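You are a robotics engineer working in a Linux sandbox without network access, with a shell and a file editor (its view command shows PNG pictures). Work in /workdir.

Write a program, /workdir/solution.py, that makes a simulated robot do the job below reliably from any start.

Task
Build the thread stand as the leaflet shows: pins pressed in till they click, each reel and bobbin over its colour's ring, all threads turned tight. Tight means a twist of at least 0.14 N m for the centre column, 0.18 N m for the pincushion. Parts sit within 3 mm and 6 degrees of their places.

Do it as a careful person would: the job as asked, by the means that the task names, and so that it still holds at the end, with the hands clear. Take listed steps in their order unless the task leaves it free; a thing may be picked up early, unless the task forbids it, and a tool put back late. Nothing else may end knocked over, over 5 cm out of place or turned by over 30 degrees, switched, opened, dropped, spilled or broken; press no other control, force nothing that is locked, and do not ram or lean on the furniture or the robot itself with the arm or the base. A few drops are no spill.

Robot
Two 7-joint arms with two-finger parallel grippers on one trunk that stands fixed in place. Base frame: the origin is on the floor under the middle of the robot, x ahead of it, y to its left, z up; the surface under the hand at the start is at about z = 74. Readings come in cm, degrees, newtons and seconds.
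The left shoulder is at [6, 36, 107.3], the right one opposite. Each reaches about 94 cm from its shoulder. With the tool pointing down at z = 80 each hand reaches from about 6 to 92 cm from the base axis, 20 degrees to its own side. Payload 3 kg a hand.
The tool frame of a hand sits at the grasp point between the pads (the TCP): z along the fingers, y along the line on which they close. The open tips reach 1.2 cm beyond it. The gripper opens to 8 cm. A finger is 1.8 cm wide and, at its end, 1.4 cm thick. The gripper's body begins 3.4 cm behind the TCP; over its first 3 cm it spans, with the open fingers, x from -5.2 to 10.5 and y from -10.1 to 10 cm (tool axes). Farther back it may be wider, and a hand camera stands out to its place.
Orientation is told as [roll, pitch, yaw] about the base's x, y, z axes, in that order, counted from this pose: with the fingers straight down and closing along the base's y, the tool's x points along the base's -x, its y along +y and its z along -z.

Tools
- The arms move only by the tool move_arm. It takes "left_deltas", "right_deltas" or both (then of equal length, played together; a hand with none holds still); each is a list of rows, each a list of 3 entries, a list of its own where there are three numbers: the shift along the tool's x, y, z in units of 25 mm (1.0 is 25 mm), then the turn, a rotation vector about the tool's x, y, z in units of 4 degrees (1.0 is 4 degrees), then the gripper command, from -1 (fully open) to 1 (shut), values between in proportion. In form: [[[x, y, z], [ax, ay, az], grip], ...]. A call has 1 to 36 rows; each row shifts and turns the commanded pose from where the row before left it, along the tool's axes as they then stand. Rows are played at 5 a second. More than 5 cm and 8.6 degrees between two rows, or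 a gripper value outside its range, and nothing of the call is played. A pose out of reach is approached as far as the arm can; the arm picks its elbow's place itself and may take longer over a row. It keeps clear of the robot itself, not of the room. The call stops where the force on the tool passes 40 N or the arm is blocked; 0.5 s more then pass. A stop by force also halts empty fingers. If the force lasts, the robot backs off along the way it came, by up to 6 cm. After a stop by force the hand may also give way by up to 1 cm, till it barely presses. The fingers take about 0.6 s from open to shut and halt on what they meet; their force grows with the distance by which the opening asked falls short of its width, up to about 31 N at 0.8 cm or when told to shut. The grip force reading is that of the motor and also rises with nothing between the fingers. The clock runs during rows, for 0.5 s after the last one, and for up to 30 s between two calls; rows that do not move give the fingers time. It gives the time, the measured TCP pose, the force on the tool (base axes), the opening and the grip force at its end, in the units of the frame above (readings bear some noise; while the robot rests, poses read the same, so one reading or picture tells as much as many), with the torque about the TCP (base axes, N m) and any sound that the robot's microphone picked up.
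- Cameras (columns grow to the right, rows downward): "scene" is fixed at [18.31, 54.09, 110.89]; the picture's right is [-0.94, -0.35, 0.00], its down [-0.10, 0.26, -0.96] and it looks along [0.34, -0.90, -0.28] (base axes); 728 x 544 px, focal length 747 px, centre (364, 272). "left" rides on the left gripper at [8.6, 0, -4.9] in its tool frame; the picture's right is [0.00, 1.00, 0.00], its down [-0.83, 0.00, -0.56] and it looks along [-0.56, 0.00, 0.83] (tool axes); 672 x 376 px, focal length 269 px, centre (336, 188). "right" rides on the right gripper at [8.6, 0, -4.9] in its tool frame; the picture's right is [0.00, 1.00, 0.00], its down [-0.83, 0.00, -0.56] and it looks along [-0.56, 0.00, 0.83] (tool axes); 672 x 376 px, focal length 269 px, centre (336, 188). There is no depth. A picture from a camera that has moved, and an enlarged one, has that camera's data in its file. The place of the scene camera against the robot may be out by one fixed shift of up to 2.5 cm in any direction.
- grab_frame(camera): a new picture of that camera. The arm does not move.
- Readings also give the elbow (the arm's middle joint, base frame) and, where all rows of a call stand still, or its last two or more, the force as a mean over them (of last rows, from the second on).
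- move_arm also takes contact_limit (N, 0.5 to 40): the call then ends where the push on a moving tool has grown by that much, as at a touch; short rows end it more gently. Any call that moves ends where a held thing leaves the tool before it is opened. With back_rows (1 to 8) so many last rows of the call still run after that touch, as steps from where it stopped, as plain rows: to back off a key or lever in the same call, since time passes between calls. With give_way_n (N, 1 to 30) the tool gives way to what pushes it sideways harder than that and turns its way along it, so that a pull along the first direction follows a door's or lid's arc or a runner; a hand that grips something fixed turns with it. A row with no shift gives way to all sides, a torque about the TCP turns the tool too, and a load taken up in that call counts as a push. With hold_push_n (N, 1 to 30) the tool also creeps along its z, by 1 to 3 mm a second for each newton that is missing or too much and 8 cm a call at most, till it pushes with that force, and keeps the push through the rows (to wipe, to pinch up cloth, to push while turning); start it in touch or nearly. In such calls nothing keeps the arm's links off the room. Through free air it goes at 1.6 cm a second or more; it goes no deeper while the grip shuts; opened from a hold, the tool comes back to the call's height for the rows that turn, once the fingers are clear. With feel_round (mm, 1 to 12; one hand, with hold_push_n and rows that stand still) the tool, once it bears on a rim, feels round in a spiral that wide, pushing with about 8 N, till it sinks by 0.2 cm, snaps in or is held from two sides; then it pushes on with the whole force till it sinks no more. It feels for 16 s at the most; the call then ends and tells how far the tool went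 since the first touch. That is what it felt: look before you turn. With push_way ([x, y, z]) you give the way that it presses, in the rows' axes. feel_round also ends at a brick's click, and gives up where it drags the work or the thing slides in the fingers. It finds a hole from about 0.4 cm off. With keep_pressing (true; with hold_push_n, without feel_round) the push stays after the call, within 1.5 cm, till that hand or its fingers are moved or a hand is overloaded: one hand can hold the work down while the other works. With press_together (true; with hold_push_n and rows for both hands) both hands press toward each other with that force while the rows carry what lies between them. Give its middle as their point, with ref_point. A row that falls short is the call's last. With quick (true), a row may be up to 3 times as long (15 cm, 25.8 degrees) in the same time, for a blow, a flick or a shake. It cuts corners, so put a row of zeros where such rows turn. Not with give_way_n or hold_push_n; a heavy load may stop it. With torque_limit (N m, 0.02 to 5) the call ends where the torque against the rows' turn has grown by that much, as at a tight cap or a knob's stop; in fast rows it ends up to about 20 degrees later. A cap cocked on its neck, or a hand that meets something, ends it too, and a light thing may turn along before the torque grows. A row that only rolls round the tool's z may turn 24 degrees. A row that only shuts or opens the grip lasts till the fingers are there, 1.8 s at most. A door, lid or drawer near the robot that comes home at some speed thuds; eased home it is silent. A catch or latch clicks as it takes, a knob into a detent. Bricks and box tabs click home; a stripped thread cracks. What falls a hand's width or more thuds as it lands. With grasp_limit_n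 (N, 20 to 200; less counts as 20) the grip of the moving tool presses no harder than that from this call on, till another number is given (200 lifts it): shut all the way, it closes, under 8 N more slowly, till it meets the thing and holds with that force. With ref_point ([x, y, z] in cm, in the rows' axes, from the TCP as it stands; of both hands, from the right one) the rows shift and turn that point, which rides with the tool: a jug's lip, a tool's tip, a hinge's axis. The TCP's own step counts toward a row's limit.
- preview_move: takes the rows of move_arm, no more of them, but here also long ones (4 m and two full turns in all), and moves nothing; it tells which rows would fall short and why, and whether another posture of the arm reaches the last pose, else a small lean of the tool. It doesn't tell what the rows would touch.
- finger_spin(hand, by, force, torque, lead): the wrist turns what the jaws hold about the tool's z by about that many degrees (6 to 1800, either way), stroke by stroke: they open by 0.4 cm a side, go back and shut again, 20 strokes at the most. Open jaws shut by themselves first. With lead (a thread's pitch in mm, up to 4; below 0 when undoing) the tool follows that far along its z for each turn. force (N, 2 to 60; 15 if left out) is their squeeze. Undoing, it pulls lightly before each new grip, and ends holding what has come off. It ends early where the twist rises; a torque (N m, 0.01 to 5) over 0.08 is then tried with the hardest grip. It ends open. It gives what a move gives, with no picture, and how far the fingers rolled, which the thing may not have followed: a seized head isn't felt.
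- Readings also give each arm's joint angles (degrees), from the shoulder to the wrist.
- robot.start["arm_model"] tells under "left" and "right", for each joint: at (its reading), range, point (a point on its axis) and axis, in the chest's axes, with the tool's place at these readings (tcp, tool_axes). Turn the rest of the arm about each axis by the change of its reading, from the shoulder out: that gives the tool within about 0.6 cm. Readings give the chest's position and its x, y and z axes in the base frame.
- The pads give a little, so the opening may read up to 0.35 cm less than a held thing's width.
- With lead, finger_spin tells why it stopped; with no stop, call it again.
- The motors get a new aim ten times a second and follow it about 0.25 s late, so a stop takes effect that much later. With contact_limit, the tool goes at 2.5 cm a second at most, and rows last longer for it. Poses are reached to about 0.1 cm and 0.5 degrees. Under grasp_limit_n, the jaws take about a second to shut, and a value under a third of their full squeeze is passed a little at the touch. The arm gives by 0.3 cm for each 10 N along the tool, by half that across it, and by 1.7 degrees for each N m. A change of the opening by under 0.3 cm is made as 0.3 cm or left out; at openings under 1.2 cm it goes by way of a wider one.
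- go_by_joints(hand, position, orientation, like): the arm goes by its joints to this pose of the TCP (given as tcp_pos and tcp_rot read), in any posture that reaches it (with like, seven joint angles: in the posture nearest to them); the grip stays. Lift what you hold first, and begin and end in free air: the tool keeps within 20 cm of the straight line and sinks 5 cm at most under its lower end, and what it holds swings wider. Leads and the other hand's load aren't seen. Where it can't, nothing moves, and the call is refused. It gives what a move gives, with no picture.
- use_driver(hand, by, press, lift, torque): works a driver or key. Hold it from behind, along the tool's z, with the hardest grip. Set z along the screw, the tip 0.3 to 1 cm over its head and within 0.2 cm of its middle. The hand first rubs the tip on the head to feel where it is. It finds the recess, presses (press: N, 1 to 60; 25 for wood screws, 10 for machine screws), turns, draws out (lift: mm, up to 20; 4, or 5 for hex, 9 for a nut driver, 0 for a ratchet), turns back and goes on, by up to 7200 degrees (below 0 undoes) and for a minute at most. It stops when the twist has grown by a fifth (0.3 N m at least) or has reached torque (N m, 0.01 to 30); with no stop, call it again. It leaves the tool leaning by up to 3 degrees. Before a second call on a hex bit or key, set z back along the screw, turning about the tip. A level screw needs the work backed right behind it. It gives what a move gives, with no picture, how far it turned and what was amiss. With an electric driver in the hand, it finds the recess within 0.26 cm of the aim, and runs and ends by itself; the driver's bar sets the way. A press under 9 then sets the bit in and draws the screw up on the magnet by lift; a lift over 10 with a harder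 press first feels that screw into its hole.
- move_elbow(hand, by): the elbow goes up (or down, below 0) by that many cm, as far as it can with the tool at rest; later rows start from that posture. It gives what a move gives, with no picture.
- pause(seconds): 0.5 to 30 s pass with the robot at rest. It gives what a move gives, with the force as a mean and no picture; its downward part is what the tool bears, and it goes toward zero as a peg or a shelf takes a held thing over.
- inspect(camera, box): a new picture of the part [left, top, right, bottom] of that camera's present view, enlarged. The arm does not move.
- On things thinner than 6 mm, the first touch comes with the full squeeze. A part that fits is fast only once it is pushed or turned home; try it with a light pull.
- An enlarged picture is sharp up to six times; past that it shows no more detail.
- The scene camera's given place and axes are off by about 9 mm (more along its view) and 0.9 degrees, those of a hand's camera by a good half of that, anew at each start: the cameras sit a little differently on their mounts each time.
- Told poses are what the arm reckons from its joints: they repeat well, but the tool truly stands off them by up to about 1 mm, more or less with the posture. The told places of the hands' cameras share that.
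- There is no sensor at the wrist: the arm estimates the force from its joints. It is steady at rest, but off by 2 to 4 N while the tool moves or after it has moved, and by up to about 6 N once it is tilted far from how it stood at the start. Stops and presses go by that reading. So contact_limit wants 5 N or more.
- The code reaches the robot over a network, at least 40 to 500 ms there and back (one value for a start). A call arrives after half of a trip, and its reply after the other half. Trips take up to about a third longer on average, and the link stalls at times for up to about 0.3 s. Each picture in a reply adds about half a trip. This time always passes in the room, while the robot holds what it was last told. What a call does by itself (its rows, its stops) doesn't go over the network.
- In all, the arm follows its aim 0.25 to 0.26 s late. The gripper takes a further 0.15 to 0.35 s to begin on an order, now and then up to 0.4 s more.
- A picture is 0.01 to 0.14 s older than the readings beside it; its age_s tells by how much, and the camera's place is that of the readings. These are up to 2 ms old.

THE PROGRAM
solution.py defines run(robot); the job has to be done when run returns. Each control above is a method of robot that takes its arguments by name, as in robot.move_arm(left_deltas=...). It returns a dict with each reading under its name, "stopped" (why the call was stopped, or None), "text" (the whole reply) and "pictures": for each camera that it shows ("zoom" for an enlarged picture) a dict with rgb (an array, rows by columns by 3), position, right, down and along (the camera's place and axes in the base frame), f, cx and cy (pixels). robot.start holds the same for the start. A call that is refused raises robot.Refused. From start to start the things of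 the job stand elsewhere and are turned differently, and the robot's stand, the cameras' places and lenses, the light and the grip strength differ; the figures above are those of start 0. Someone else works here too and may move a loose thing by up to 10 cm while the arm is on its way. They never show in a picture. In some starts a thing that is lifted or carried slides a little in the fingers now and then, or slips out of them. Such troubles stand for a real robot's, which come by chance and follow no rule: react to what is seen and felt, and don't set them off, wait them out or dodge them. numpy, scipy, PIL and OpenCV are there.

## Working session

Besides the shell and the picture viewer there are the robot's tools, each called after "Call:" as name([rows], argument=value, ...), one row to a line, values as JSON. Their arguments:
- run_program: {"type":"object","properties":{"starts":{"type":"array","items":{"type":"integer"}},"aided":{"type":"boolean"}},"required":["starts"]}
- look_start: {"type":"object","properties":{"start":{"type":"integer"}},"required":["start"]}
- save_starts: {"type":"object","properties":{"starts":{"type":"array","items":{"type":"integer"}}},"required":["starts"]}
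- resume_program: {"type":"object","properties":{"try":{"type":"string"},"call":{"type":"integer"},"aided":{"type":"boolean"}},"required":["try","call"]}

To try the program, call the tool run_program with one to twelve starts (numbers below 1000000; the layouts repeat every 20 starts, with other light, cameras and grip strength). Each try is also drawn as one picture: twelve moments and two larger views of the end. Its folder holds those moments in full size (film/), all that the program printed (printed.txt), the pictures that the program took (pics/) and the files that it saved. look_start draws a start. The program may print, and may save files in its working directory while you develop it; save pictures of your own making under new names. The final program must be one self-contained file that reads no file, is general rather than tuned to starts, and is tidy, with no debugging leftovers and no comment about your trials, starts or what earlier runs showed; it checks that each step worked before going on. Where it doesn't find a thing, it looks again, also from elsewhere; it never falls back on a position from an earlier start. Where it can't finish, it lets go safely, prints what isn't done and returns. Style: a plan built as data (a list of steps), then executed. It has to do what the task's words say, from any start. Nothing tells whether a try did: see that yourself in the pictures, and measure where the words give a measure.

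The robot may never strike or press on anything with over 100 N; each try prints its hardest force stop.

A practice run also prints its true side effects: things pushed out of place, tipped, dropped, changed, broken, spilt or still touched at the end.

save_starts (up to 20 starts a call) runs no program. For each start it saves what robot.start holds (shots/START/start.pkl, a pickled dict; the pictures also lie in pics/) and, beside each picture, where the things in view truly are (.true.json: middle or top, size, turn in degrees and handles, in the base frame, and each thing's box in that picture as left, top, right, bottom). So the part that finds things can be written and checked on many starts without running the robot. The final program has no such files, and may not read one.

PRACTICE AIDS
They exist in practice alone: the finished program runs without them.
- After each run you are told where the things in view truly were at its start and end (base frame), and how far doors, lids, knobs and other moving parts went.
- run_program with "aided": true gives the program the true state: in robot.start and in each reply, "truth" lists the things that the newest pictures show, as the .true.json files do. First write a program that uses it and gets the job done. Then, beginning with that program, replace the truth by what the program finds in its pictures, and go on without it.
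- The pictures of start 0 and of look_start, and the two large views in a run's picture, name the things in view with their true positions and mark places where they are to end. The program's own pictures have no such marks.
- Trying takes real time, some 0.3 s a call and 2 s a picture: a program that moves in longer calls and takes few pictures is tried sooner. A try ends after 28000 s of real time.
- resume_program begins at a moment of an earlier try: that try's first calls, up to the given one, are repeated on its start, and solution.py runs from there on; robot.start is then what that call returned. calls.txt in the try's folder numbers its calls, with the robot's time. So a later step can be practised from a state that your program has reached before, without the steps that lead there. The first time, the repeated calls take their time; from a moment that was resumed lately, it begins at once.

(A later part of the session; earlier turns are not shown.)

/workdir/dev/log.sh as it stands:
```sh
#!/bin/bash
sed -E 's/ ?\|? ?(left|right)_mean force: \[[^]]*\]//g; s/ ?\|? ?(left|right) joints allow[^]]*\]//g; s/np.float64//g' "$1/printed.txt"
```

Call:
run_program(starts=[48,49,50,51], aided=true)

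```text
start 48: the program ran to its end; ended at 1105 s after 328 calls; force stops 1, the hardest at 40 N; side effects: none; picture: runs/023_start48/film.png
truly, at the start (base frame, cm): stand base middle [65.2, -24.8, 75.8], turned -90.0 degrees; red reel middle [72.3, 2.6, 76.1], turned 5.0 degrees; red bobbin middle [59.4, -46.6, 74.6], turned -86.0 degrees; yellow reel middle [53.4, -26.9, 76.1], turned -112.0 degrees; yellow bobbin middle [52.9, -20.5, 74.6], turned -111.0 degrees; blue reel middle [50.3, 9.7, 76.1], turned -122.0 degrees; blue bobbin middle [45.9, -24.2, 74.6], turned 77.0 degrees; green reel middle [60.0, -3.5, 76.1], turned 15.0 degrees; green bobbin middle [46.2, -14.4, 74.6], turned 35.0 degrees; thimble middle [50.8, -55.1, 75.1], turned 147.0 degrees; button dish middle [72.0, -42.5, 74.9], turned 177.0 degrees; reel pin middle [64.5, 3.5, 78.4], turned 90.0 degrees; reel pin middle [64.5, -1.5, 78.4], turned 90.0 degrees; reel pin middle [64.5, -6.5, 78.4], turned 90.0 degrees; reel pin middle [64.5, -11.5, 78.4], turned 90.0 degrees; centre column middle [53.6, -45.9, 75.6], turned 94.0 degrees
truly, at the end (base frame, cm): stand base middle [65.2, -24.8, 75.8], turned -90.0 degrees; red reel middle [61.6, -18.6, 78.6], turned 5.0 degrees; red bobbin middle [61.7, -18.6, 81.3], turned -86.0 degrees; yellow reel middle [68.9, -18.6, 78.6], turned -112.0 degrees; yellow bobbin middle [65.0, -19.5, 76.8], turned -93.0 degrees; blue reel middle [68.9, -31.1, 78.6], turned -131.0 degrees; blue bobbin middle [68.9, -31.0, 81.3], turned 76.0 degrees; green reel middle [61.6, -31.1, 78.6], turned 15.0 degrees; green bobbin middle [61.6, -31.0, 81.3], turned 33.0 degrees; thimble middle [60.5, -24.9, 77.3], turned 137.0 degrees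; button dish middle [65.2, -24.8, 85.6], turned 179.0 degrees; reel pin middle [68.9, -31.0, 79.0], turned 92.0 degrees; reel pin middle [61.6, -31.0, 79.0], turned 89.0 degrees; centre column middle [65.2, -24.8, 81.3], turned -77.0 degrees; pincushion middle [65.2, -24.8, 87.7], turned 62.0 degrees
1 0.01 2.88] ax[-0.00 -0.00 -1.00] [0.85 1.00 0.75] 
   track_stand True [65.23 -24.80 74.03] -89.9 [0.00 0.00] [0.74 0.64] [0.00 0.00] [0.00 0.00] [0.00 0.00] [0.05 0.16] [0.09 0.17] [0.00 0.00] [0.00 0.00] 
  315 t959 r move_a5  [65.26 -24.83 89.65] [0.0 -0.1 0.1] F[-0 1 0] w4.08 J[31 24 -21 115 13 43 2] stops so far: 1, the hardest at 40 N
  316 t961 r move_a10 {'contact_limit': 7} [65.23 -24.81 88.59] [0.0 -0.1 0.1] F[-1 0 0] w4.08 J[31 25 -21 116 13 42 2] stops so far: 1, the hardest at 40 N | stopped in row 7 (right hand): the force on the tool changed by as much as was asked; the commanded pose now lies on the row's line, as far along as the tool got
   lower True above 0.48 lead 1.20 gap 0.00 foot [-0.01 0.00] load [0.01 0.01 2.88] 
  317 t1014 r finger {'by': 720.0, 'force': 20, 'torque': 0.3, 'lead': 1.25} [65.24 -24.82 88.35] [0.0 -0.2 -0.3] F[-1 1 -1] w6.21 J[16 24 -5 116 3 40 9] stops so far: 1, the hardest at 40 N | fingers rolled: 720.0 | strokes: 6
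  318 t1068 r finger {'by': 720.0, 'force': 20, 'torque': 0.3, 'lead': 1.25} [65.20 -24.84 88.18] [-0.5 -0.6 -0.9] F[0 1 -1] w6.21 J[16 24 -5 116 2 40 10] stops so far: 1, the hardest at 40 N | fingers rolled: 720.0 | strokes: 6
  319 t1082 r finger {'by': 720.0, 'force': 20, 'torque': 0.3, 'lead': 1.25} [65.20 -24.83 88.19] [-0.1 -0.8 -20.1] F[0 1 -2] w6.21 J[19 24 -8 116 4 40 28] stops so far: 1, the hardest at 40 N | fingers rolled: 11.0 | strokes: 2 | stopped: the twist at the wrist rose to the torque asked for
  320 t1083 r move_a3  [65.20 -24.83 88.19] [-0.1 -0.8 -20.1] F[-0 1 -2] w5.40 J[19 24 -8 116 4 40 28] stops so far: 1, the hardest at 40 N
  321 t1087 r move_a16  [60.78 -17.22 95.38] [0.1 -10.1 -59.3] F[-0 1 -1] w5.40 J[35 13 -14 121 -9 45 87] stops so far: 1, the hardest at 40 N
  322 picture look_at/looks_round
  323 t1092 r move_a16  [56.55 -26.41 95.40] [0.1 -10.0 10.5] F[-0 1 -1] w5.40 J[22 1 -12 140 0 29 0] stops so far: 1, the hardest at 40 N
  324 picture look_at/looks_round
  325 t1096 r move_a16  [63.79 -33.49 95.37] [0.1 -10.1 80.2] F[0 0 -2] w5.40 J[9 13 -9 121 17 46 -91] stops so far: 1, the hardest at 40 N
  326 picture look_at/looks_round
  327 t1100 r move_a7  [63.75 -33.47 104.02] [0.1 -10.1 80.3] F[0 0 -1] w5.40 J[9 6 -9 116 13 57 -88] stops so far: 1, the hardest at 40 N
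  328 t1105 r move_a18  [37.95 -50.29 108.04] [0.2 0.1 -0.2] F[2 0 -0] w5.40 J[-11 -37 -12 151 -8 65 -17] stops so far: 1, the hardest at 40 N
The thread stand is built.
=== END calls 328 wall 932

start 49: the program ran to its end; ended at 483 s after 159 calls; force stops 0; side effects: none; picture: runs/023_start49/film.png
truly, at the start (base frame, cm): stand base middle [50.3, -20.3, 75.8], turned -90.0 degrees; red reel middle [38.1, 3.4, 76.1], turned -6.0 degrees; red bobbin middle [38.3, -3.0, 74.6], turned 80.0 degrees; yellow reel middle [48.9, 8.4, 76.1], turned -106.0 degrees; yellow bobbin middle [62.3, -28.5, 74.6], turned 159.0 degrees; blue reel middle [46.7, -3.0, 76.1], turned 157.0 degrees; blue bobbin middle [38.3, -12.4, 74.6], turned 119.0 degrees; green reel middle [61.2, 4.0, 76.1], turned 99.0 degrees; green bobbin middle [44.0, -44.9, 74.6], turned -77.0 degrees; thimble middle [46.9, -35.3, 75.1], turned 140.0 degrees; button dish middle [57.2, -39.4, 74.9], turned -21.0 degrees; reel pin middle [54.5, 8.5, 78.4], turned 90.0 degrees; reel pin middle [54.5, 3.5, 78.4], turned 90.0 degrees; reel pin middle [54.5, -1.5, 78.4], turned 90.0 degrees; reel pin middle [54.5, -6.5, 78.4], turned 90.0 degrees; centre column middle [63.9, -16.0, 75.6], turned -101.0 degrees
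truly, at the end (base frame, cm): stand base middle [50.3, -20.3, 75.8], turned -90.0 degrees; red reel middle [38.1, 3.4, 76.1], turned -6.0 degrees; red bobbin middle [38.3, -3.0, 74.6], turned 80.0 degrees; yellow reel middle [48.9, 8.4, 76.1], turned -106.0 degrees; yellow bobbin middle [62.4, -28.4, 74.6], turned 159.0 degrees; blue reel middle [46.7, -3.0, 76.1], turned 157.0 degrees; blue bobbin middle [38.3, -12.4, 74.6], turned 119.0 degrees; green reel middle [61.2, 4.0, 76.1], turned 99.0 degrees; green bobbin middle [44.0, -44.9, 74.6], turned -77.0 degrees; thimble middle [46.9, -35.3, 75.1], turned 140.0 degrees; button dish middle [57.2, -39.4, 74.9], turned -21.0 degrees; reel pin middle [54.5, 8.5, 78.4], turned 90.0 degrees; reel pin middle [54.5, 3.5, 78.4], turned 90.0 degrees; reel pin middle [54.5, -1.5, 78.4], turned 90.0 degrees; reel pin middle [54.5, -6.5, 78.4], turned 90.0 degrees; centre column middle [58.6, -27.4, 75.6], turned -179.0 degrees
3 17 3 116 11 64 26] 
  137 picture look_at/looks_round
  138 t420 r move_a16  [58.45 -27.69 92.82] [0.1 19.8 44.4] F[-0 1 1] w0.00 J[5 17 8 116 -14 65 -24] 
  139 picture look_at/looks_round
  140 t424 r move_a16  [59.94 -30.89 92.48] [-0.4 9.9 109.4] F[2 2 1] w0.00 J[-5 10 12 130 -19 39 -88] 
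  141 picture look_at/looks_round
   seek centre column True [58.50 -22.35 75.69] ax[0.01 -1.00 -0.01] [0.72 1.00 2.64] (7s)
  142 t435 r move_a15  [59.66 -26.10 86.72] [-0.1 19.5 54.4] F[0 0 2] w0.00 J[8 24 7 116 -18 57 -28] 
  143 picture look_at/looks_round
  144 t440 r move_a19  [60.06 -28.40 86.70] [0.3 20.2 -35.6] F[0 1 1] w0.00 J[4 24 0 116 16 57 30] 
  145 picture look_at/looks_round
   refit centre column True [58.48 -22.35 75.58] ax[0.02 -1.00 0.01] [0.81 1.00 1.75] 
   next_move None 
!! no grip on the centre column leads to its place
=== centre column call 145 wall 432
  146 t445 r move_a8  [60.04 -28.46 97.24] [0.3 20.2 -35.6] F[2 2 -0] w0.00 J[4 14 -0 113 14 69 33] 
  147 t447 r move_a3  [60.05 -28.45 97.24] [0.3 20.2 -35.6] F[2 2 -0] w0.00 J[4 14 -0 113 14 69 33] 
  148 t449 r move_a9  [58.39 -27.34 92.81] [0.4 20.2 -25.6] F[2 2 2] w0.00 J[5 17 1 116 12 65 25] 
  149 picture look_at/looks_round
  150 t453 r move_a16  [58.43 -27.72 92.81] [0.1 19.8 44.4] F[0 0 2] w0.00 J[6 17 6 116 -13 65 -24] 
  151 picture look_at/looks_round
  152 t457 r move_a16  [59.91 -30.94 92.45] [-0.3 9.5 109.1] F[0 1 2] w0.00 J[-3 10 10 130 -18 39 -88] 
  153 picture look_at/looks_round
   seek centre column True [58.46 -22.37 75.67] ax[0.01 -1.00 -0.01] [0.73 1.00 2.64] (6s)
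  154 t468 r move_a15  [59.67 -26.14 86.72] [0.2 19.8 54.6] F[1 -0 1] w0.00 J[9 24 5 116 -18 57 -29] 
  155 picture look_at/looks_round
  156 t473 r move_a19  [60.05 -28.41 86.72] [0.3 20.2 -35.4] F[-1 1 1] w0.00 J[6 24 -1 116 16 57 29] 
  157 picture look_at/looks_round
   refit centre column True [58.46 -22.36 75.67] ax[0.02 -1.00 -0.00] [0.83 0.99 1.86] 
   next_move None 
!! no grip on the centre column leads to its place
  158 t479 r move_a11  [59.96 -28.59 103.90] [0.3 20.2 -35.4] F[2 0 -0] w0.00 J[5 10 -2 108 13 78 34] 
  159 t483 r move_a18  [38.16 -50.58 107.64] [0.4 -0.3 0.0] F[1 1 1] w0.00 J[-7 -37 -16 152 -10 65 -16] 
Not done: centre column, pin for the green ring, pin for the blue ring, pin for the yellow ring, pin for the red ring, green reel, blue reel, yellow reel, red reel, green bobbin, blue bobbin, yellow bobbin, red bobbin, thimble, button dish, pincushion
=== END calls 159 wall 462

start 50: the program ran to its end; ended at 1045 s after 319 calls; force stops 0; side effects: none; picture: runs/023_start50/film.png
truly, at the start (base frame, cm): stand base middle [56.0, -21.5, 75.8], turned -90.0 degrees; red reel middle [45.5, -3.8, 76.1], turned -34.0 degrees; red bobbin middle [40.7, 12.6, 74.6], turned 10.0 degrees; yellow reel middle [42.4, -19.5, 76.1], turned 69.0 degrees; yellow bobbin middle [67.2, -15.1, 74.6], turned 165.0 degrees; blue reel middle [54.8, 6.2, 76.1], turned -95.0 degrees; blue bobbin middle [55.0, 11.6, 74.6], turned 177.0 degrees; green reel middle [66.4, -28.8, 76.1], turned -179.0 degrees; green bobbin middle [50.7, -47.0, 74.6], turned -104.0 degrees; thimble middle [70.3, -23.8, 75.1], turned 74.0 degrees; button dish middle [62.3, -40.7, 74.9], turned -52.0 degrees; reel pin middle [59.5, 8.5, 78.4], turned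 90.0 degrees; reel pin middle [59.5, 3.5, 78.4], turned 90.0 degrees; reel pin middle [59.5, -1.5, 78.4], turned 90.0 degrees; reel pin middle [59.5, -6.5, 78.4], turned 90.0 degrees; centre column middle [41.2, -32.1, 75.6], turned -12.0 degrees
truly, at the end (base frame, cm): stand base middle [56.0, -21.5, 75.8], turned -90.0 degrees; red reel middle [52.4, -15.3, 78.6], turned -34.0 degrees; red bobbin middle [52.4, -15.3, 81.3], turned 10.0 degrees; yellow reel middle [59.6, -15.3, 78.6], turned 79.0 degrees; yellow bobbin middle [59.6, -15.3, 81.3], turned 125.0 degrees; blue reel middle [59.7, -27.7, 78.6], turned -95.0 degrees; blue bobbin middle [59.6, -27.7, 81.3], turned -175.0 degrees; green reel middle [52.4, -27.8, 78.6], turned 151.0 degrees; green bobbin middle [52.5, -27.7, 81.3], turned -125.0 degrees; thimble middle [51.3, -21.5, 77.3], turned 73.0 degrees; button dish middle [56.1, -21.4, 85.6], turned -52.0 degrees; reel pin middle [52.4, -15.3, 79.0], turned 91.0 degrees; reel pin middle [59.6, -15.3, 79.0], turned 89.0 degrees; reel pin middle [59.6, -27.7, 79.0], turned 91.0 degrees; reel pin middle [52.4, -27.7, 79.0], turned 89.0 degrees; centre column middle [56.0, -21.5, 81.3], turned 15.0 degrees
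pincushion held [-0.05 0.00 2.92] ax[0.00 -0.00 -1.00] (6s)
  302 t890 r move_a29  [55.96 -21.49 90.48] [-0.2 0.1 0.0] F[1 0 -4] w4.06 J[16 10 0 133 -0 37 16] 
  303 picture line_up/engage
   measure_load [0.02 0.01 2.92] ax[0.00 -0.00 -1.00] [0.76 1.00 0.78] 
   track_stand True [56.04 -21.38 74.02] -90.0 [0.04 0.03] [0.73 0.66] [0.00 0.00] [0.00 0.00] [0.00 0.00] [0.13 0.24] [0.12 0.24] [0.00 0.00] [0.00 0.00] 
  304 t893 r move_a5  [56.06 -21.52 89.69] [-0.2 0.1 0.0] F[0 2 -4] w4.06 J[16 11 0 133 -0 36 16] 
  305 t895 r move_a5  [56.13 -21.36 89.80] [-0.2 0.1 0.0] F[-1 2 -3] w4.06 J[16 11 0 133 -0 36 17] 
  306 t896 r move_a5  [56.04 -21.36 89.70] [-0.2 0.1 0.0] F[-0 0 -4] w4.06 J[16 11 0 133 -0 36 17] 
  307 t898 r move_a10 {'contact_limit': 7} [56.00 -21.42 88.67] [-0.2 0.1 0.0] F[-1 -0 -3] w4.06 J[16 12 0 133 -0 35 16] stopped in row 7 (right hand): the force on the tool changed by as much as was asked; the commanded pose now lies on the row's line, as far along as the tool got
   lower True above 0.53 lead 1.20 gap 0.00 foot [-0.07 -0.04] load [0.02 0.01 2.92] 
  308 t953 r finger {'by': 720.0, 'force': 20, 'torque': 0.3, 'lead': 1.25} [56.05 -21.40 88.40] [0.1 0.8 -0.3] F[-0 1 -2] w6.19 J[12 13 4 133 -1 35 17] fingers rolled: 720.0 | strokes: 6
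  309 t1010 r finger {'by': 720.0, 'force': 20, 'torque': 0.3, 'lead': 1.25} [56.03 -21.41 88.20] [0.0 0.9 -0.5] F[-0 1 -2] w6.19 J[11 13 5 133 -1 35 18] fingers rolled: 720.0 | strokes: 6
  310 t1024 r finger {'by': 720.0, 'force': 20, 'torque': 0.3, 'lead': 1.25} [56.05 -21.44 88.19] [-0.3 0.8 -20.8] F[-2 0 -2] w6.19 J[14 13 2 133 -0 35 37] fingers rolled: 12.0 | strokes: 2 | stopped: the twist at the wrist rose to the torque asked for
  311 t1025 r move_a3  [56.06 -21.44 88.19] [-0.3 0.8 -20.8] F[-2 0 -2] w5.42 J[14 13 2 133 -0 35 37] 
  312 t1029 r move_a15  [50.78 -14.33 95.40] [0.1 -10.1 -53.5] F[0 -0 -2] w5.42 J[23 1 5 137 -15 42 93] 
  313 picture look_at/looks_round
  314 t1033 r move_a16  [47.58 -23.87 95.38] [0.1 -10.1 16.2] F[-0 1 -3] w5.42 J[23 -12 -8 155 -3 27 2] 
  315 picture look_at/looks_round
  316 t1037 r move_a16  [55.51 -30.15 95.37] [0.0 -10.0 86.3] F[0 0 -2] w5.42 J[27 1 -22 137 16 42 -93] 
  317 picture look_at/looks_round
  318 t1040 r move_a7  [55.46 -30.16 104.01] [0.0 -10.0 86.3] F[0 0 -3] w5.42 J[26 -8 -22 132 9 54 -87] 
  319 t1045 r move_a19  [38.09 -50.44 107.99] [0.2 0.1 0.3] F[1 1 -2] w5.42 J[-5 -38 -18 151 -12 66 -14] 
The thread stand is built.
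=== END calls 319 wall 929

start 51: the program ran to its end; ended at 1042 s after 294 calls; force stops 0; side effects: none; picture: runs/023_start51/film.png
truly, at the start (base frame, cm): stand base middle [63.4, -35.0, 75.8], turned -113.0 degrees; red reel middle [47.7, -4.5, 76.1], turned -76.0 degrees; red bobbin middle [73.3, -54.8, 74.6], turned -4.0 degrees; yellow reel middle [39.3, 0.6, 76.1], turned -51.0 degrees; yellow bobbin middle [53.0, -2.4, 74.6], turned -139.0 degrees; blue reel middle [55.3, 4.9, 76.1], turned 152.0 degrees; blue bobbin middle [65.5, -13.7, 74.6], turned 120.0 degrees; green reel middle [50.2, -38.0, 76.1], turned 92.0 degrees; green bobbin middle [39.4, -25.7, 74.6], turned -145.0 degrees; thimble middle [42.9, -42.7, 75.1], turned -155.0 degrees; button dish middle [57.0, -57.6, 74.9], turned -175.0 degrees; reel pin middle [59.5, -1.5, 78.4], turned 90.0 degrees; reel pin middle [59.5, -6.5, 78.4], turned 90.0 degrees; reel pin middle [59.5, -11.5, 78.4], turned 90.0 degrees; reel pin middle [59.5, -16.5, 78.4], turned 90.0 degrees; centre column middle [47.9, -22.6, 75.6], turned -119.0 degrees
truly, at the end (base frame, cm): stand base middle [63.4, -35.0, 75.8], turned -113.0 degrees; red reel middle [62.5, -27.8, 78.6], turned -80.0 degrees; red bobbin middle [62.4, -27.9, 81.3], turned 2.0 degrees; yellow reel middle [69.0, -30.8, 78.6], turned -51.0 degrees; yellow bobbin middle [69.1, -30.7, 81.3], turned -143.0 degrees; blue reel middle [64.4, -42.2, 78.6], turned 119.0 degrees; blue bobbin middle [64.3, -42.1, 81.3], turned 83.0 degrees; green reel middle [57.7, -39.4, 78.6], turned 83.0 degrees; green bobbin middle [57.7, -39.4, 81.3], turned -150.0 degrees; thimble middle [59.0, -33.2, 77.3], turned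 -102.0 degrees; button dish middle [63.4, -35.1, 85.6], turned 178.0 degrees; reel pin middle [62.5, -27.9, 79.0], turned 87.0 degrees; reel pin middle [69.1, -30.7, 79.0], turned 88.0 degrees; reel pin middle [64.3, -42.2, 79.0], turned 86.0 degrees; reel pin middle [57.6, -39.4, 79.0], turned 96.0 degrees; centre column middle [63.4, -35.0, 81.3], turned 126.0 degrees
 move_a3  [45.02 -52.46 76.88] [0.0 0.1 0.2] F[1 -1 0] w4.07 J[-35 21 9 149 -17 11 -10] 
   pick pincushion held [-0.02 0.00 2.88] ax[0.00 -0.00 -1.00] (6s)
  278 t886 r move_a27  [63.39 -35.31 90.63] [0.0 0.0 -2.9] F[0 -0 -1] w4.07 J[-25 19 26 122 -13 42 12] 
  279 picture line_up/engage
   measure_load [0.02 0.01 2.88] ax[0.00 -0.00 -1.00] [0.85 1.00 0.76] 
   track_stand True [63.38 -35.20 74.04] -112.9 [0.07 0.05] [0.81 0.70] [0.06 0.04] [0.00 0.00] [0.01 0.09] [0.00 0.00] [-0.03 0.24] [0.00 0.00] [0.00 0.00] 
  280 t889 r move_a5  [63.43 -35.28 89.83] [0.0 0.0 -2.9] F[-1 -0 1] w4.07 J[-25 20 26 122 -13 41 13] 
  281 t891 r move_a5  [63.40 -35.24 89.75] [0.0 0.0 -2.9] F[1 -1 0] w4.07 J[-25 20 26 122 -13 41 13] 
  282 t893 r move_a11 {'contact_limit': 7} [63.35 -35.20 88.58] [0.0 0.0 -2.9] F[-2 1 1] w4.07 J[-24 22 25 122 -14 39 14] stopped in row 8 (right hand): the force on the tool changed by as much as was asked; the commanded pose now lies on the row's line, as far along as the tool got
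   lower True above 0.46 lead 1.20 gap 0.00 foot [-0.05 -0.00] load [0.02 0.01 2.88] (3s)
  283 t949 r finger {'by': 720.0, 'force': 20, 'torque': 0.3, 'lead': 1.25} [63.36 -35.20 88.45] [0.7 0.3 -3.3] F[1 0 0] w6.20 J[-8 20 8 122 -3 38 6] fingers rolled: 720.0 | strokes: 6
  284 t1004 r finger {'by': 720.0, 'force': 20, 'torque': 0.3, 'lead': 1.25} [63.29 -35.19 88.30] [1.6 0.5 -3.6] F[-0 -0 -0] w6.29 J[-3 20 3 122 1 38 3] fingers rolled: 720.0 | strokes: 6
  285 t1019 r finger {'by': 720.0, 'force': 20, 'torque': 0.3, 'lead': 1.25} [63.28 -35.17 88.32] [1.0 0.9 -23.5] F[-1 -0 -0] w6.20 J[1 20 -0 122 2 38 22] fingers rolled: 11.0 | strokes: 2 | stopped: the twist at the wrist rose to the torque asked for
  286 t1021 r move_a3  [63.28 -35.17 88.32] [1.0 0.9 -23.5] F[-1 -0 -0] w5.39 J[1 20 -0 122 2 38 22] 
  287 t1025 r move_a17  [60.23 -27.00 95.40] [0.2 -9.9 -69.0] F[0 -0 0] w5.39 J[16 8 -4 127 -13 43 90] 
  288 picture look_at/looks_round
  289 t1030 r move_a16  [54.55 -35.36 95.40] [0.2 -10.2 1.0] F[0 0 0] w5.39 J[8 -4 -7 146 -0 28 0] 
  290 picture look_at/looks_round
  291 t1034 r move_a16  [60.49 -43.50 95.37] [0.2 -10.1 70.9] F[-1 0 0] w5.39 J[0 9 -10 126 17 45 -93] 
  292 picture look_at/looks_round
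  293 t1038 r move_a7  [60.49 -43.53 103.96] [0.2 -10.1 70.9] F[-0 0 0] w5.39 J[0 2 -11 122 12 56 -89] 
  294 t1042 r move_a17  [38.05 -50.50 107.92] [0.2 -0.1 0.2] F[0 -0 1] w5.39 J[-17 -36 -7 151 -4 65 -21] 
The thread stand is built.
=== END calls 294 wall 912
```

```bash
cd /workdir && for s in 48 49 50 51; do echo "--- $s"; grep -n '!!\|SLID\|RELAY' runs/023_start$s/printed.txt | cut -c1-170 | head -14; done; dev/log.sh runs/023_start48 | sed -n '/=== yellow bobbin/,/=== red bobbin/p' | cut -c1-260 | sed 's/stops so far[^|]*//'
```

```text
--- 48
54:   next_move centre column right cost 3.3 yaw 94 tilt 45 roll 0 RELAY [53.46 -40.36 74.00] ax[0.00 0.00 1.00] 
412:   next_move thimble right cost 1.6 yaw -10 tilt 0 roll 0 RELAY [50.55 -22.66 74.00] ax[0.00 0.00 1.00] (7s)
--- 49
53:   next_move centre column right cost 6.2 yaw 79 tilt -25 roll 0 RELAY [62.44 -16.78 74.00] ax[0.00 0.00 1.00] 
65:!! the centre column slipped out of the fingers
82:   next_move centre column right cost 6.6 yaw 81 tilt -25 roll 0 RELAY [62.44 -16.78 74.00] ax[0.00 0.00 1.00] 
91:!! the centre column slipped out of the fingers
109:!! no grip on the centre column leads to its place
126:!! no grip on the centre column leads to its place
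143:!! no grip on the centre column leads to its place
160:!! no grip on the centre column leads to its place
177:!! no grip on the centre column leads to its place
194:!! no grip on the centre column leads to its place
211:!! no grip on the centre column leads to its place
228:!! no grip on the centre column leads to its place
--- 50
53:   next_move centre column right cost 3.7 yaw -11 tilt 45 roll 0 RELAY [42.13 -31.64 74.00] ax[0.00 0.00 1.00] (3s)
59:!! not in the expected place: centre column
75:   next_move centre column right cost 4.4 yaw 112 tilt 45 roll 0 RELAY [45.09 -36.08 74.00] ax[0.00 0.00 1.00] 
240:   measure_load SLID [-0.22 0.01 4.42] ax[-0.00 -0.00 -1.00] [0.86 1.00 0.89] 
387:   next_move thimble right cost 1.9 yaw -10 tilt 0 roll 0 RELAY [51.01 -5.03 74.00] ax[0.00 0.00 1.00] (6s)
--- 51
54:   next_move centre column right cost 4.6 yaw 61 tilt -25 roll 0 RELAY [51.16 -24.95 74.00] ax[0.00 0.00 1.00] 
242:   measure_load SLID [-0.38 -0.01 4.49] ax[0.00 0.00 -1.00] [0.89 1.00 0.90] 
=== yellow bobbin call 211 wall 576
   next_move yellow bobbin right cost 2.3 yaw -30 tilt 0 roll 0 direct 
  212 t710 r move_a30  [52.96 -20.49 79.22] [-0.2 -0.3 -30.1] F[-1 1 -1] w3.33 J[25 23 -6 137 6 20 44] 
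  213 picture pick/new
   refit yellow bobbin True [52.95 -20.56 74.00] ax[0.00 0.00 1.00] [0.90 0.96 1.00] 
  214 t712 r move_a3  [52.97 -20.59 79.23] [-0.2 -0.3 -30.1] F[-0 1 -1] w3.33 J[25 23 -6 137 6 20 44] 
  215 t715 r move_a9 {'contact_limit': 10} [53.05 -20.58 75.24] [-0.1 -0.3 -30.1] F[-1 1 1] w3.33 J[24 29 -4 136 7 15 43] 
  216 t717 r move_a6  [52.98 -20.56 75.31] [-0.2 -0.3 -30.1] F[-1 0 1] w3.33 J[24 29 -4 136 7 15 43] 
  217 t719 r move_a3  [52.97 -20.56 75.30] [-0.2 -0.3 -30.1] F[-1 1 1] w2.01 J[24 29 -4 136 7 15 43] 
   pick yellow bobbin held [0.03 0.00 1.30] ax[-0.01 -0.00 -1.00] (9s)
  218 t724 r move_a21  [68.87 -18.62 85.10] [-0.4 -0.2 19.8] F[-1 0 -1] w2.01 J[14 34 1 104 -2 42 -3] 
  219 picture line_up/engage
   measure_load [0.05 -0.00 1.30] ax[-0.01 -0.00 -1.00] [0.93 0.88 0.83] 
   track_stand True [64.93 -24.96 74.03] -89.6 [0.00 0.00] [0.00 0.00] [0.00 0.00] [0.00 0.00] [0.00 0.00] [0.00 0.00] [0.14 0.26] [0.00 0.00] 
  220 t727 r move_a3  [68.52 -18.71 85.37] [-0.4 -0.2 19.8] F[0 2 -2] w2.01 J[14 33 1 105 -2 42 -3] 
  221 picture line_up/engage
   measure_load [0.05 -0.00 1.30] ax[-0.01 -0.00 -1.00] [0.93 0.85 0.84] 
   track_stand True [65.05 -24.95 74.03] -89.6 [0.00 0.00] [0.00 0.00] [0.00 0.00] [0.00 0.00] [0.00 0.00] [0.00 0.00] [0.18 0.23] [0.00 0.00] 
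  222 t730 r move_a5  [68.63 -18.66 84.60] [-0.4 -0.2 19.8] F[-0 1 -2] w2.01 J[14 34 1 105 -2 41 -3] 
  223 t732 r move_a15 {'contact_limit': 7} [68.70 -18.62 84.09] [-0.4 -0.1 19.8] F[-1 1 0] w2.01 J[14 35 1 104 -2 41 -3] stopped in row 6 (right hand): the force on the tool changed by as much as was asked; the commanded pose now lies on the row's line, as far
   lower False above 2.06 lead 2.10 gap 0.10 foot [0.07 0.05] load [0.05 -0.00 1.30] 
  224 t734 r move_a5  [68.62 -18.63 85.29] [-0.4 -0.2 19.8] F[-1 1 -2] w2.01 J[14 34 1 105 -2 42 -3] 
  225 picture line_up/engage
   measure_load [0.06 -0.01 1.30] ax[-0.01 -0.00 -1.00] [0.93 0.87 0.84] 
   track_stand True [64.83 -24.99 74.03] -89.6 [0.00 0.00] [0.00 0.00] [0.00 0.00] [0.00 0.00] [0.00 0.00] [0.00 0.00] [0.12 0.29] [0.00 0.00] 
  226 t737 r move_a5  [68.36 -18.79 84.49] [0.0 -0.6 20.3] F[-1 1 0] w2.01 J[14 34 2 106 -1 40 -4] 
  227 t739 r move_a5  [68.41 -18.79 84.53] [0.0 -0.6 20.3] F[0 2 0] w2.01 J[14 34 2 106 -1 40 -4] 
  228 t741 r move_a14 {'contact_limit': 7} [68.54 -18.76 84.10] [0.0 -0.9 20.3] F[-1 1 1] w2.01 J[14 34 2 105 -1 39 -4] stopped in row 6 (right hand): the force on the tool changed by as much as was asked; the commanded pose now lies on the row's line, as far 
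   lower False above 2.07 lead 2.10 gap 0.10 foot [0.11 -0.06] load [0.06 -0.01 1.30] 
  229 t743 r move_a6  [68.32 -18.72 84.52] [-0.4 0.2 20.3] F[-1 1 0] w2.01 J[14 34 1 105 -2 41 -4] 
  230 t745 r move_a5  [68.32 -18.74 84.54] [-0.4 0.2 20.3] F[-1 1 1] w2.01 J[14 34 1 105 -2 41 -4] 
  231 t747 r move_a5  [68.32 -18.76 84.52] [-0.4 0.2 20.3] F[-1 0 1] w2.01 J[14 34 1 105 -2 41 -4] 
  232 t748 r move_a5  [68.41 -18.76 84.56] [-0.4 0.2 20.2] F[-1 0 0] w2.01 J[14 34 1 105 -2 41 -4] 
  233 t750 r move_a15 {'contact_limit': 7} [68.47 -18.74 84.10] [-0.4 0.0 20.3] F[-2 1 0] w2.01 J[14 35 2 105 -2 40 -4] stopped in row 6 (right hand): the force on the tool changed by as much as was asked; the commanded pose now lies on the row's line, as far 
   lower False above 2.07 lead 2.10 gap 0.10 foot [0.04 -0.02] load [0.06 -0.01 1.30] 
  234 t752 r move_a6  [68.28 -18.73 84.49] [0.1 0.0 20.3] F[-0 1 -0] w2.01 J[14 34 2 105 -1 41 -4] 
  235 t754 r move_a14 {'contact_limit': 7} [68.32 -18.71 84.07] [0.1 -0.3 20.3] F[-0 0 -1] w1.98 J[14 34 2 105 -1 40 -4] stopped in row 6 (right hand): the force on the tool changed by as much as was asked; the commanded pose now lies on the row's line, as far
   lower False above 2.04 lead 2.10 gap 0.10 foot [-0.09 0.07] load [0.06 -0.01 1.30] 
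  236 t756 r move_a6  [68.28 -18.95 84.52] [-0.4 -0.2 20.3] F[-1 -0 -0] w1.98 J[14 34 2 106 -2 40 -4] 
  237 t758 r move_a5  [68.40 -18.86 84.55] [-0.4 -0.2 20.3] F[-0 2 -0] w1.98 J[14 34 2 105 -2 41 -4] 
  238 t760 r move_a15 {'contact_limit': 7} [68.41 -18.84 84.07] [-0.4 -0.4 20.3] F[0 1 -0] w1.98 J[14 34 2 105 -2 40 -4] stopped in row 6 (right hand): the force on the tool changed by as much as was asked; the commanded pose now lies on the row's line, as far
   lower False above 2.04 lead 2.10 gap 0.10 foot [-0.05 -0.10] load [0.06 -0.01 1.30] 
  239 t762 r move_a6  [68.21 -18.91 84.51] [0.1 0.0 20.2] F[-1 1 -0] w1.98 J[14 34 2 106 -1 41 -4] 
  240 t764 r move_a5  [68.22 -18.81 84.53] [0.1 0.0 20.2] F[-0 1 0] w1.98 J[14 34 2 105 -1 41 -4] 
  241 t766 r move_a5  [68.27 -18.92 84.54] [0.1 0.0 20.2] F[-1 0 -1] w1.98 J[14 34 2 105 -1 41 -4] 
  242 t767 r move_a5  [68.27 -18.87 84.58] [0.1 0.0 20.2] F[-1 0 0] w1.98 J[14 34 2 105 -2 41 -4] 
  243 t769 r move_a15 {'contact_limit': 7} [68.29 -18.85 84.03] [0.1 0.0 20.2] F[-0 -0 -0] w1.98 J[14 34 2 105 -2 40 -4] stopped in row 6 (right hand): the force on the tool changed by as much as was asked; the commanded pose now lies on the row's line, as far
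   lower False above 2.00 lead 2.10 gap 0.10 foot [-0.17 -0.05] load [0.06 -0.01 1.30] 
  244 t771 r move_a6  [68.52 -18.60 84.56] [-0.4 -0.4 20.2] F[-0 1 -0] w1.98 J[14 34 2 105 -2 40 -3] 
  245 t773 r move_a15 {'contact_limit': 7} [68.50 -18.59 84.05] [-0.4 -0.4 20.2] F[-1 0 2] w1.98 J[14 35 2 105 -2 40 -3] stopped in row 6 (right hand): the force on the tool changed by as much as was asked; the commanded pose now lies on the row's line, as far
   lower False above 2.02 lead 2.10 gap 0.10 foot [0.12 0.11] load [0.06 -0.01 1.30] 
  246 t775 r move_a5  [68.50 -18.58 85.20] [-0.4 -0.4 20.2] F[-0 1 -1] w1.98 J[14 33 2 105 -2 41 -3] 
  247 picture line_up/engage
   measure_load [0.05 -0.00 1.30] ax[-0.01 -0.00 -1.00] [0.92 0.93 0.84] 
   track_stand True [64.70 -24.99 74.03] -89.5 [0.00 0.00] [0.00 0.00] [0.00 0.00] [0.00 0.00] [0.00 0.00] [0.00 0.00] [0.10 0.25] [0.00 0.00] 
  248 t778 r move_a5  [68.15 -18.71 84.53] [-0.4 -0.4 20.2] F[-1 1 0] w1.98 J[14 34 2 106 -2 40 -3] 
  249 t781 r move_a14 {'contact_limit': 7} [68.25 -18.71 83.74] [-0.4 -0.4 20.2] F[-1 0 0] w1.92 J[14 35 2 106 -2 39 -3] stopped in row 7 (right hand): the force on the tool changed by as much as was asked; the commanded pose now lies on the row's line, as far
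   lower True above 1.71 lead 2.10 gap 0.10 foot [-0.03 0.04] load [0.05 -0.00 1.30] 
  250 t782 r move_a11 {'contact_limit': 7} [68.23 -18.70 83.75] [-0.5 -0.8 20.2] F[-1 1 1] w1.92 J[14 34 2 106 -2 39 -3] stopped in row 5 (right hand): the force on the tool changed by as much as was asked; the commanded pose now lies on the row's line, as far
   lower True above 1.72 lead 2.10 gap 0.10 foot [-0.03 0.06] load [0.05 -0.00 1.30] 
  251 t784 r move_a11 {'contact_limit': 7} [68.21 -18.69 83.73] [-0.4 -0.2 20.2] F[-0 1 0] w1.92 J[14 35 2 106 -2 40 -3] stopped in row 4 (right hand): the force on the tool changed by as much as was asked; the commanded pose now lies on the row's line, as far
   lower True above 1.70 lead 2.10 gap 0.10 foot [-0.06 0.07] load [0.05 -0.00 1.30] 
  252 t786 r move_a3  [68.22 -18.69 83.73] [-0.4 -0.2 20.2] F[-0 2 -0] w3.30 J[14 35 2 106 -2 40 -3] 
  253 t788 r move_a6  [68.13 -18.77 87.17] [-0.4 -0.2 20.2] F[-0 1 -2] w3.30 J[14 31 2 106 -2 43 -3] 
  254 picture leave/rest
   track_stand True [64.84 -24.87 74.03] -90.1 [0.03 0.05] [0.01 0.01] [0.00 0.00] [0.00 0.00] [0.00 0.00] [0.00 0.00] [0.11 0.24] [0.00 0.00] 
=== red bobbin call 254 wall 647
```

```bash
cd /workdir && python dev/ov.py 023_start48 219 247 254 324; cat dev/ov.py; dev/log.sh runs/023_start49 | sed -n '53,108p' | cut -c1-250
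```

```text
# ov.py RUN n1 n2 ... : grid of overlay pictures
import sys,glob
from PIL import Image
run=glob.glob(f'/workdir/runs/{sys.argv[1]}*')[0]; ns=[int(a) for a in sys.argv[2:]]
ims=[Image.open(f'{run}/o{n:03d}.jpg') for n in ns]; cols=1 if len(ims)==1 else 2 if len(ims)<=6 else 3
w,h=(1008,564) if cols<3 else (672,376)
G=Image.new('RGB',(w*cols,h*((len(ims)+cols-1)//cols)))
for i,m in enumerate(ims): G.paste(m.resize((w,h),Image.LANCZOS),(i%cols*w,i//cols*h))
G.save('/workdir/pics/a.png')
   next_move centre column right cost 6.2 yaw 79 tilt -25 roll 0 RELAY [62.44 -16.78 74.00] ax[0.00 0.00 1.00] 
   33 t130 l move_a36  [37.94 50.35 108.00] [0.0 0.2 0.2] F[1 -1 0] w8.00 J[24 -49 -41 150 -31 74 4] 
   34 t131 l move_e {'by': 30} [37.98 50.31 108.00] [0.0 0.2 0.2] F[0 -1 0] w8.00 J[-10 -37 -13 151 -8 66 -17] left hand out of reach, approached as far as the arm can: row 1
   35 t137 r move_a25  [63.65 -16.82 80.45] [-0.2 -25.1 79.5] F[0 -1 1] w4.42 J[-10 36 26 120 26 19 -92] 
   36 picture pick/new
   refit centre column True [64.81 -11.08 75.63] ax[-0.18 -0.98 -0.00] [0.63 0.99 1.00] 
   37 t139 r move_a3  [63.65 -16.82 80.45] [-0.2 -25.1 79.5] F[0 -1 1] w4.42 J[-10 36 26 120 26 19 -92] 
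   38 t142 r move_a9 {'contact_limit': 10} [63.67 -16.83 76.50] [-0.2 -25.1 79.5] F[2 -1 2] w4.42 J[-9 42 26 118 25 16 -94] 
   39 t143 r move_a5  [63.76 -16.72 76.57] [-0.2 -25.1 79.5] F[0 -0 2] w4.42 J[-9 42 26 118 25 16 -94] 
   40 t145 r move_a3  [63.76 -16.72 76.57] [-0.2 -25.1 79.5] F[0 -0 2] w2.26 J[-9 42 26 118 25 16 -94] 
   pick centre column held [-4.80 -0.00 3.28] ax[0.91 0.00 -0.42] (16s)
   41 t148 r move_a36  [63.74 -16.68 81.59] [-0.2 -25.1 79.5] F[1 1 -1] w0.00 J[-10 34 27 120 25 20 -91] stopped in row 5 (right hand): the held thing left the tool; the commanded pose is now the measured one
!! the centre column slipped out of the fingers
   42 t149 r move_a3  [63.75 -16.71 81.61] [-0.2 -25.1 79.5] F[0 0 -0] w1.00 J[-10 34 27 120 25 20 -91] 
=== centre column call 42 wall 198
   43 t152 r move_a10  [63.75 -16.70 97.37] [-0.1 -25.1 79.5] F[2 -0 -0] w1.00 J[-13 15 29 120 26 38 -84] 
   44 t153 r move_a3  [63.75 -16.69 97.37] [-0.2 -25.1 79.5] F[2 -0 -0] w0.00 J[-13 15 29 120 26 38 -84] 
   45 t158 r move_a21  [63.65 -16.00 92.92] [0.0 20.1 -15.8] F[1 -0 1] w0.00 J[11 29 6 97 8 71 29] 
   46 picture look_at/looks_round
   47 t162 r move_a16  [63.71 -16.32 92.95] [0.1 20.1 54.0] F[-0 0 2] w0.00 J[12 30 11 96 -16 73 -24] 
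   48 picture look_at/looks_round
   49 t167 r move_a16  [65.65 -19.19 92.59] [0.1 10.1 118.9] F[2 1 2] w0.00 J[-1 23 19 112 -24 47 -85] 
   50 picture look_at/looks_round
   seek centre column True [64.77 -11.10 75.64] ax[-0.15 -0.99 -0.01] [0.71 0.97 3.00] (8s)
   51 t178 r move_a15  [64.76 -14.68 86.74] [0.2 20.0 64.0] F[2 -0 1] w0.00 J[15 36 10 95 -20 66 -29] 
   52 picture look_at/looks_round
   53 t183 r move_a19  [65.53 -16.90 86.80] [0.0 20.0 -25.9] F[1 1 1] w0.00 J[12 36 3 96 12 64 34] 
   54 picture look_at/looks_round
   refit centre column True [64.76 -11.08 75.64] ax[-0.16 -0.99 -0.00] [0.80 0.98 2.00] 
   next_move centre column right cost 6.6 yaw 81 tilt -25 roll 0 RELAY [62.44 -16.78 74.00] ax[0.00 0.00 1.00] 
   55 t193 r move_a28  [63.93 -16.81 80.60] [-0.1 -24.9 81.1] F[1 -1 -1] w4.46 J[-23 41 38 120 1 19 -76] 
   56 picture pick/new
   refit centre column True [64.76 -11.12 75.64] ax[-0.15 -0.99 -0.00] [0.62 1.00 1.00] 
   57 t195 r move_a3  [63.93 -16.81 80.60] [-0.1 -24.9 81.1] F[1 -1 -1] w4.46 J[-23 41 38 120 1 19 -76] 
   58 t198 r move_a9 {'contact_limit': 10} [63.94 -16.85 76.55] [-0.1 -24.9 81.0] F[1 1 1] w4.46 J[-21 46 35 118 -0 16 -77] 
   59 t199 r move_a3  [63.93 -16.85 76.54] [-0.1 -24.9 81.0] F[1 1 1] w2.29 J[-21 46 35 118 -0 16 -77] 
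   pick centre column held [-4.87 0.00 3.25] ax[0.91 -0.00 -0.42] (8s)
   60 t204 r move_a36  [62.16 -26.14 83.77] [0.0 0.0 68.0] F[2 2 1] w0.00 J[-8 26 18 123 -14 33 -48] stopped in row 14 (right hand): the held thing left the tool; the commanded pose is now the measured one
!! the centre column slipped out of the fingers
   61 t205 r move_a3  [62.13 -26.17 83.78] [-0.1 0.1 68.0] F[2 1 1] w1.00 J[-8 26 18 123 -14 33 -48] 
=== centre column call 61 wall 241
   62 t207 r move_a9  [62.15 -26.11 97.34] [-0.1 0.1 68.0] F[1 1 -0] w1.00 J[-11 11 22 120 -6 49 -54] 
   63 t209 r move_a3  [62.14 -26.11 97.33] [-0.1 0.1 68.0] F[1 0 -0] w0.00 J[-11 11 22 120 -6 49 -54] 
   64 t214 r move_a20  [61.94 -25.81 92.90] [-0.1 20.1 -25.0] F[2 1 2] w0.00 J[-4 23 12 108 7 67 30] 
   65 picture look_at/looks_round
   66 t218 r move_a16  [62.07 -26.15 92.91] [-0.1 20.0 45.1] F[0 1 2] w0.00 J[-2 23 17 107 -18 69 -22] 
   67 picture look_at/looks_round
   68 t222 r move_a16  [63.47 -29.32 92.54] [0.0 10.2 110.1] F[2 2 1] w0.00 J[-14 17 23 121 -24 44 -84] 
   69 picture look_at/looks_round
   seek centre column True [58.48 -22.37 75.64] ax[0.01 -1.00 0.00] [0.78 0.94 2.96] (6s)
   70 t232 r move_a15  [59.54 -26.12 86.81] [0.1 20.0 54.2] F[2 0 2] w0.00 J[-2 25 17 115 -23 59 -25] 
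   71 picture look_at/looks_round
   72 t237 r move_a19  [59.93 -28.45 86.81] [-0.1 20.1 -35.8] F[1 2 1] w0.00 J[-5 24 10 116 11 56 33] 
   73 picture look_at/looks_round
   refit centre column True [58.46 -22.36 75.66] ax[0.02 -1.00 -0.01] [0.84 1.00 1.82] 
   next_move None 
```

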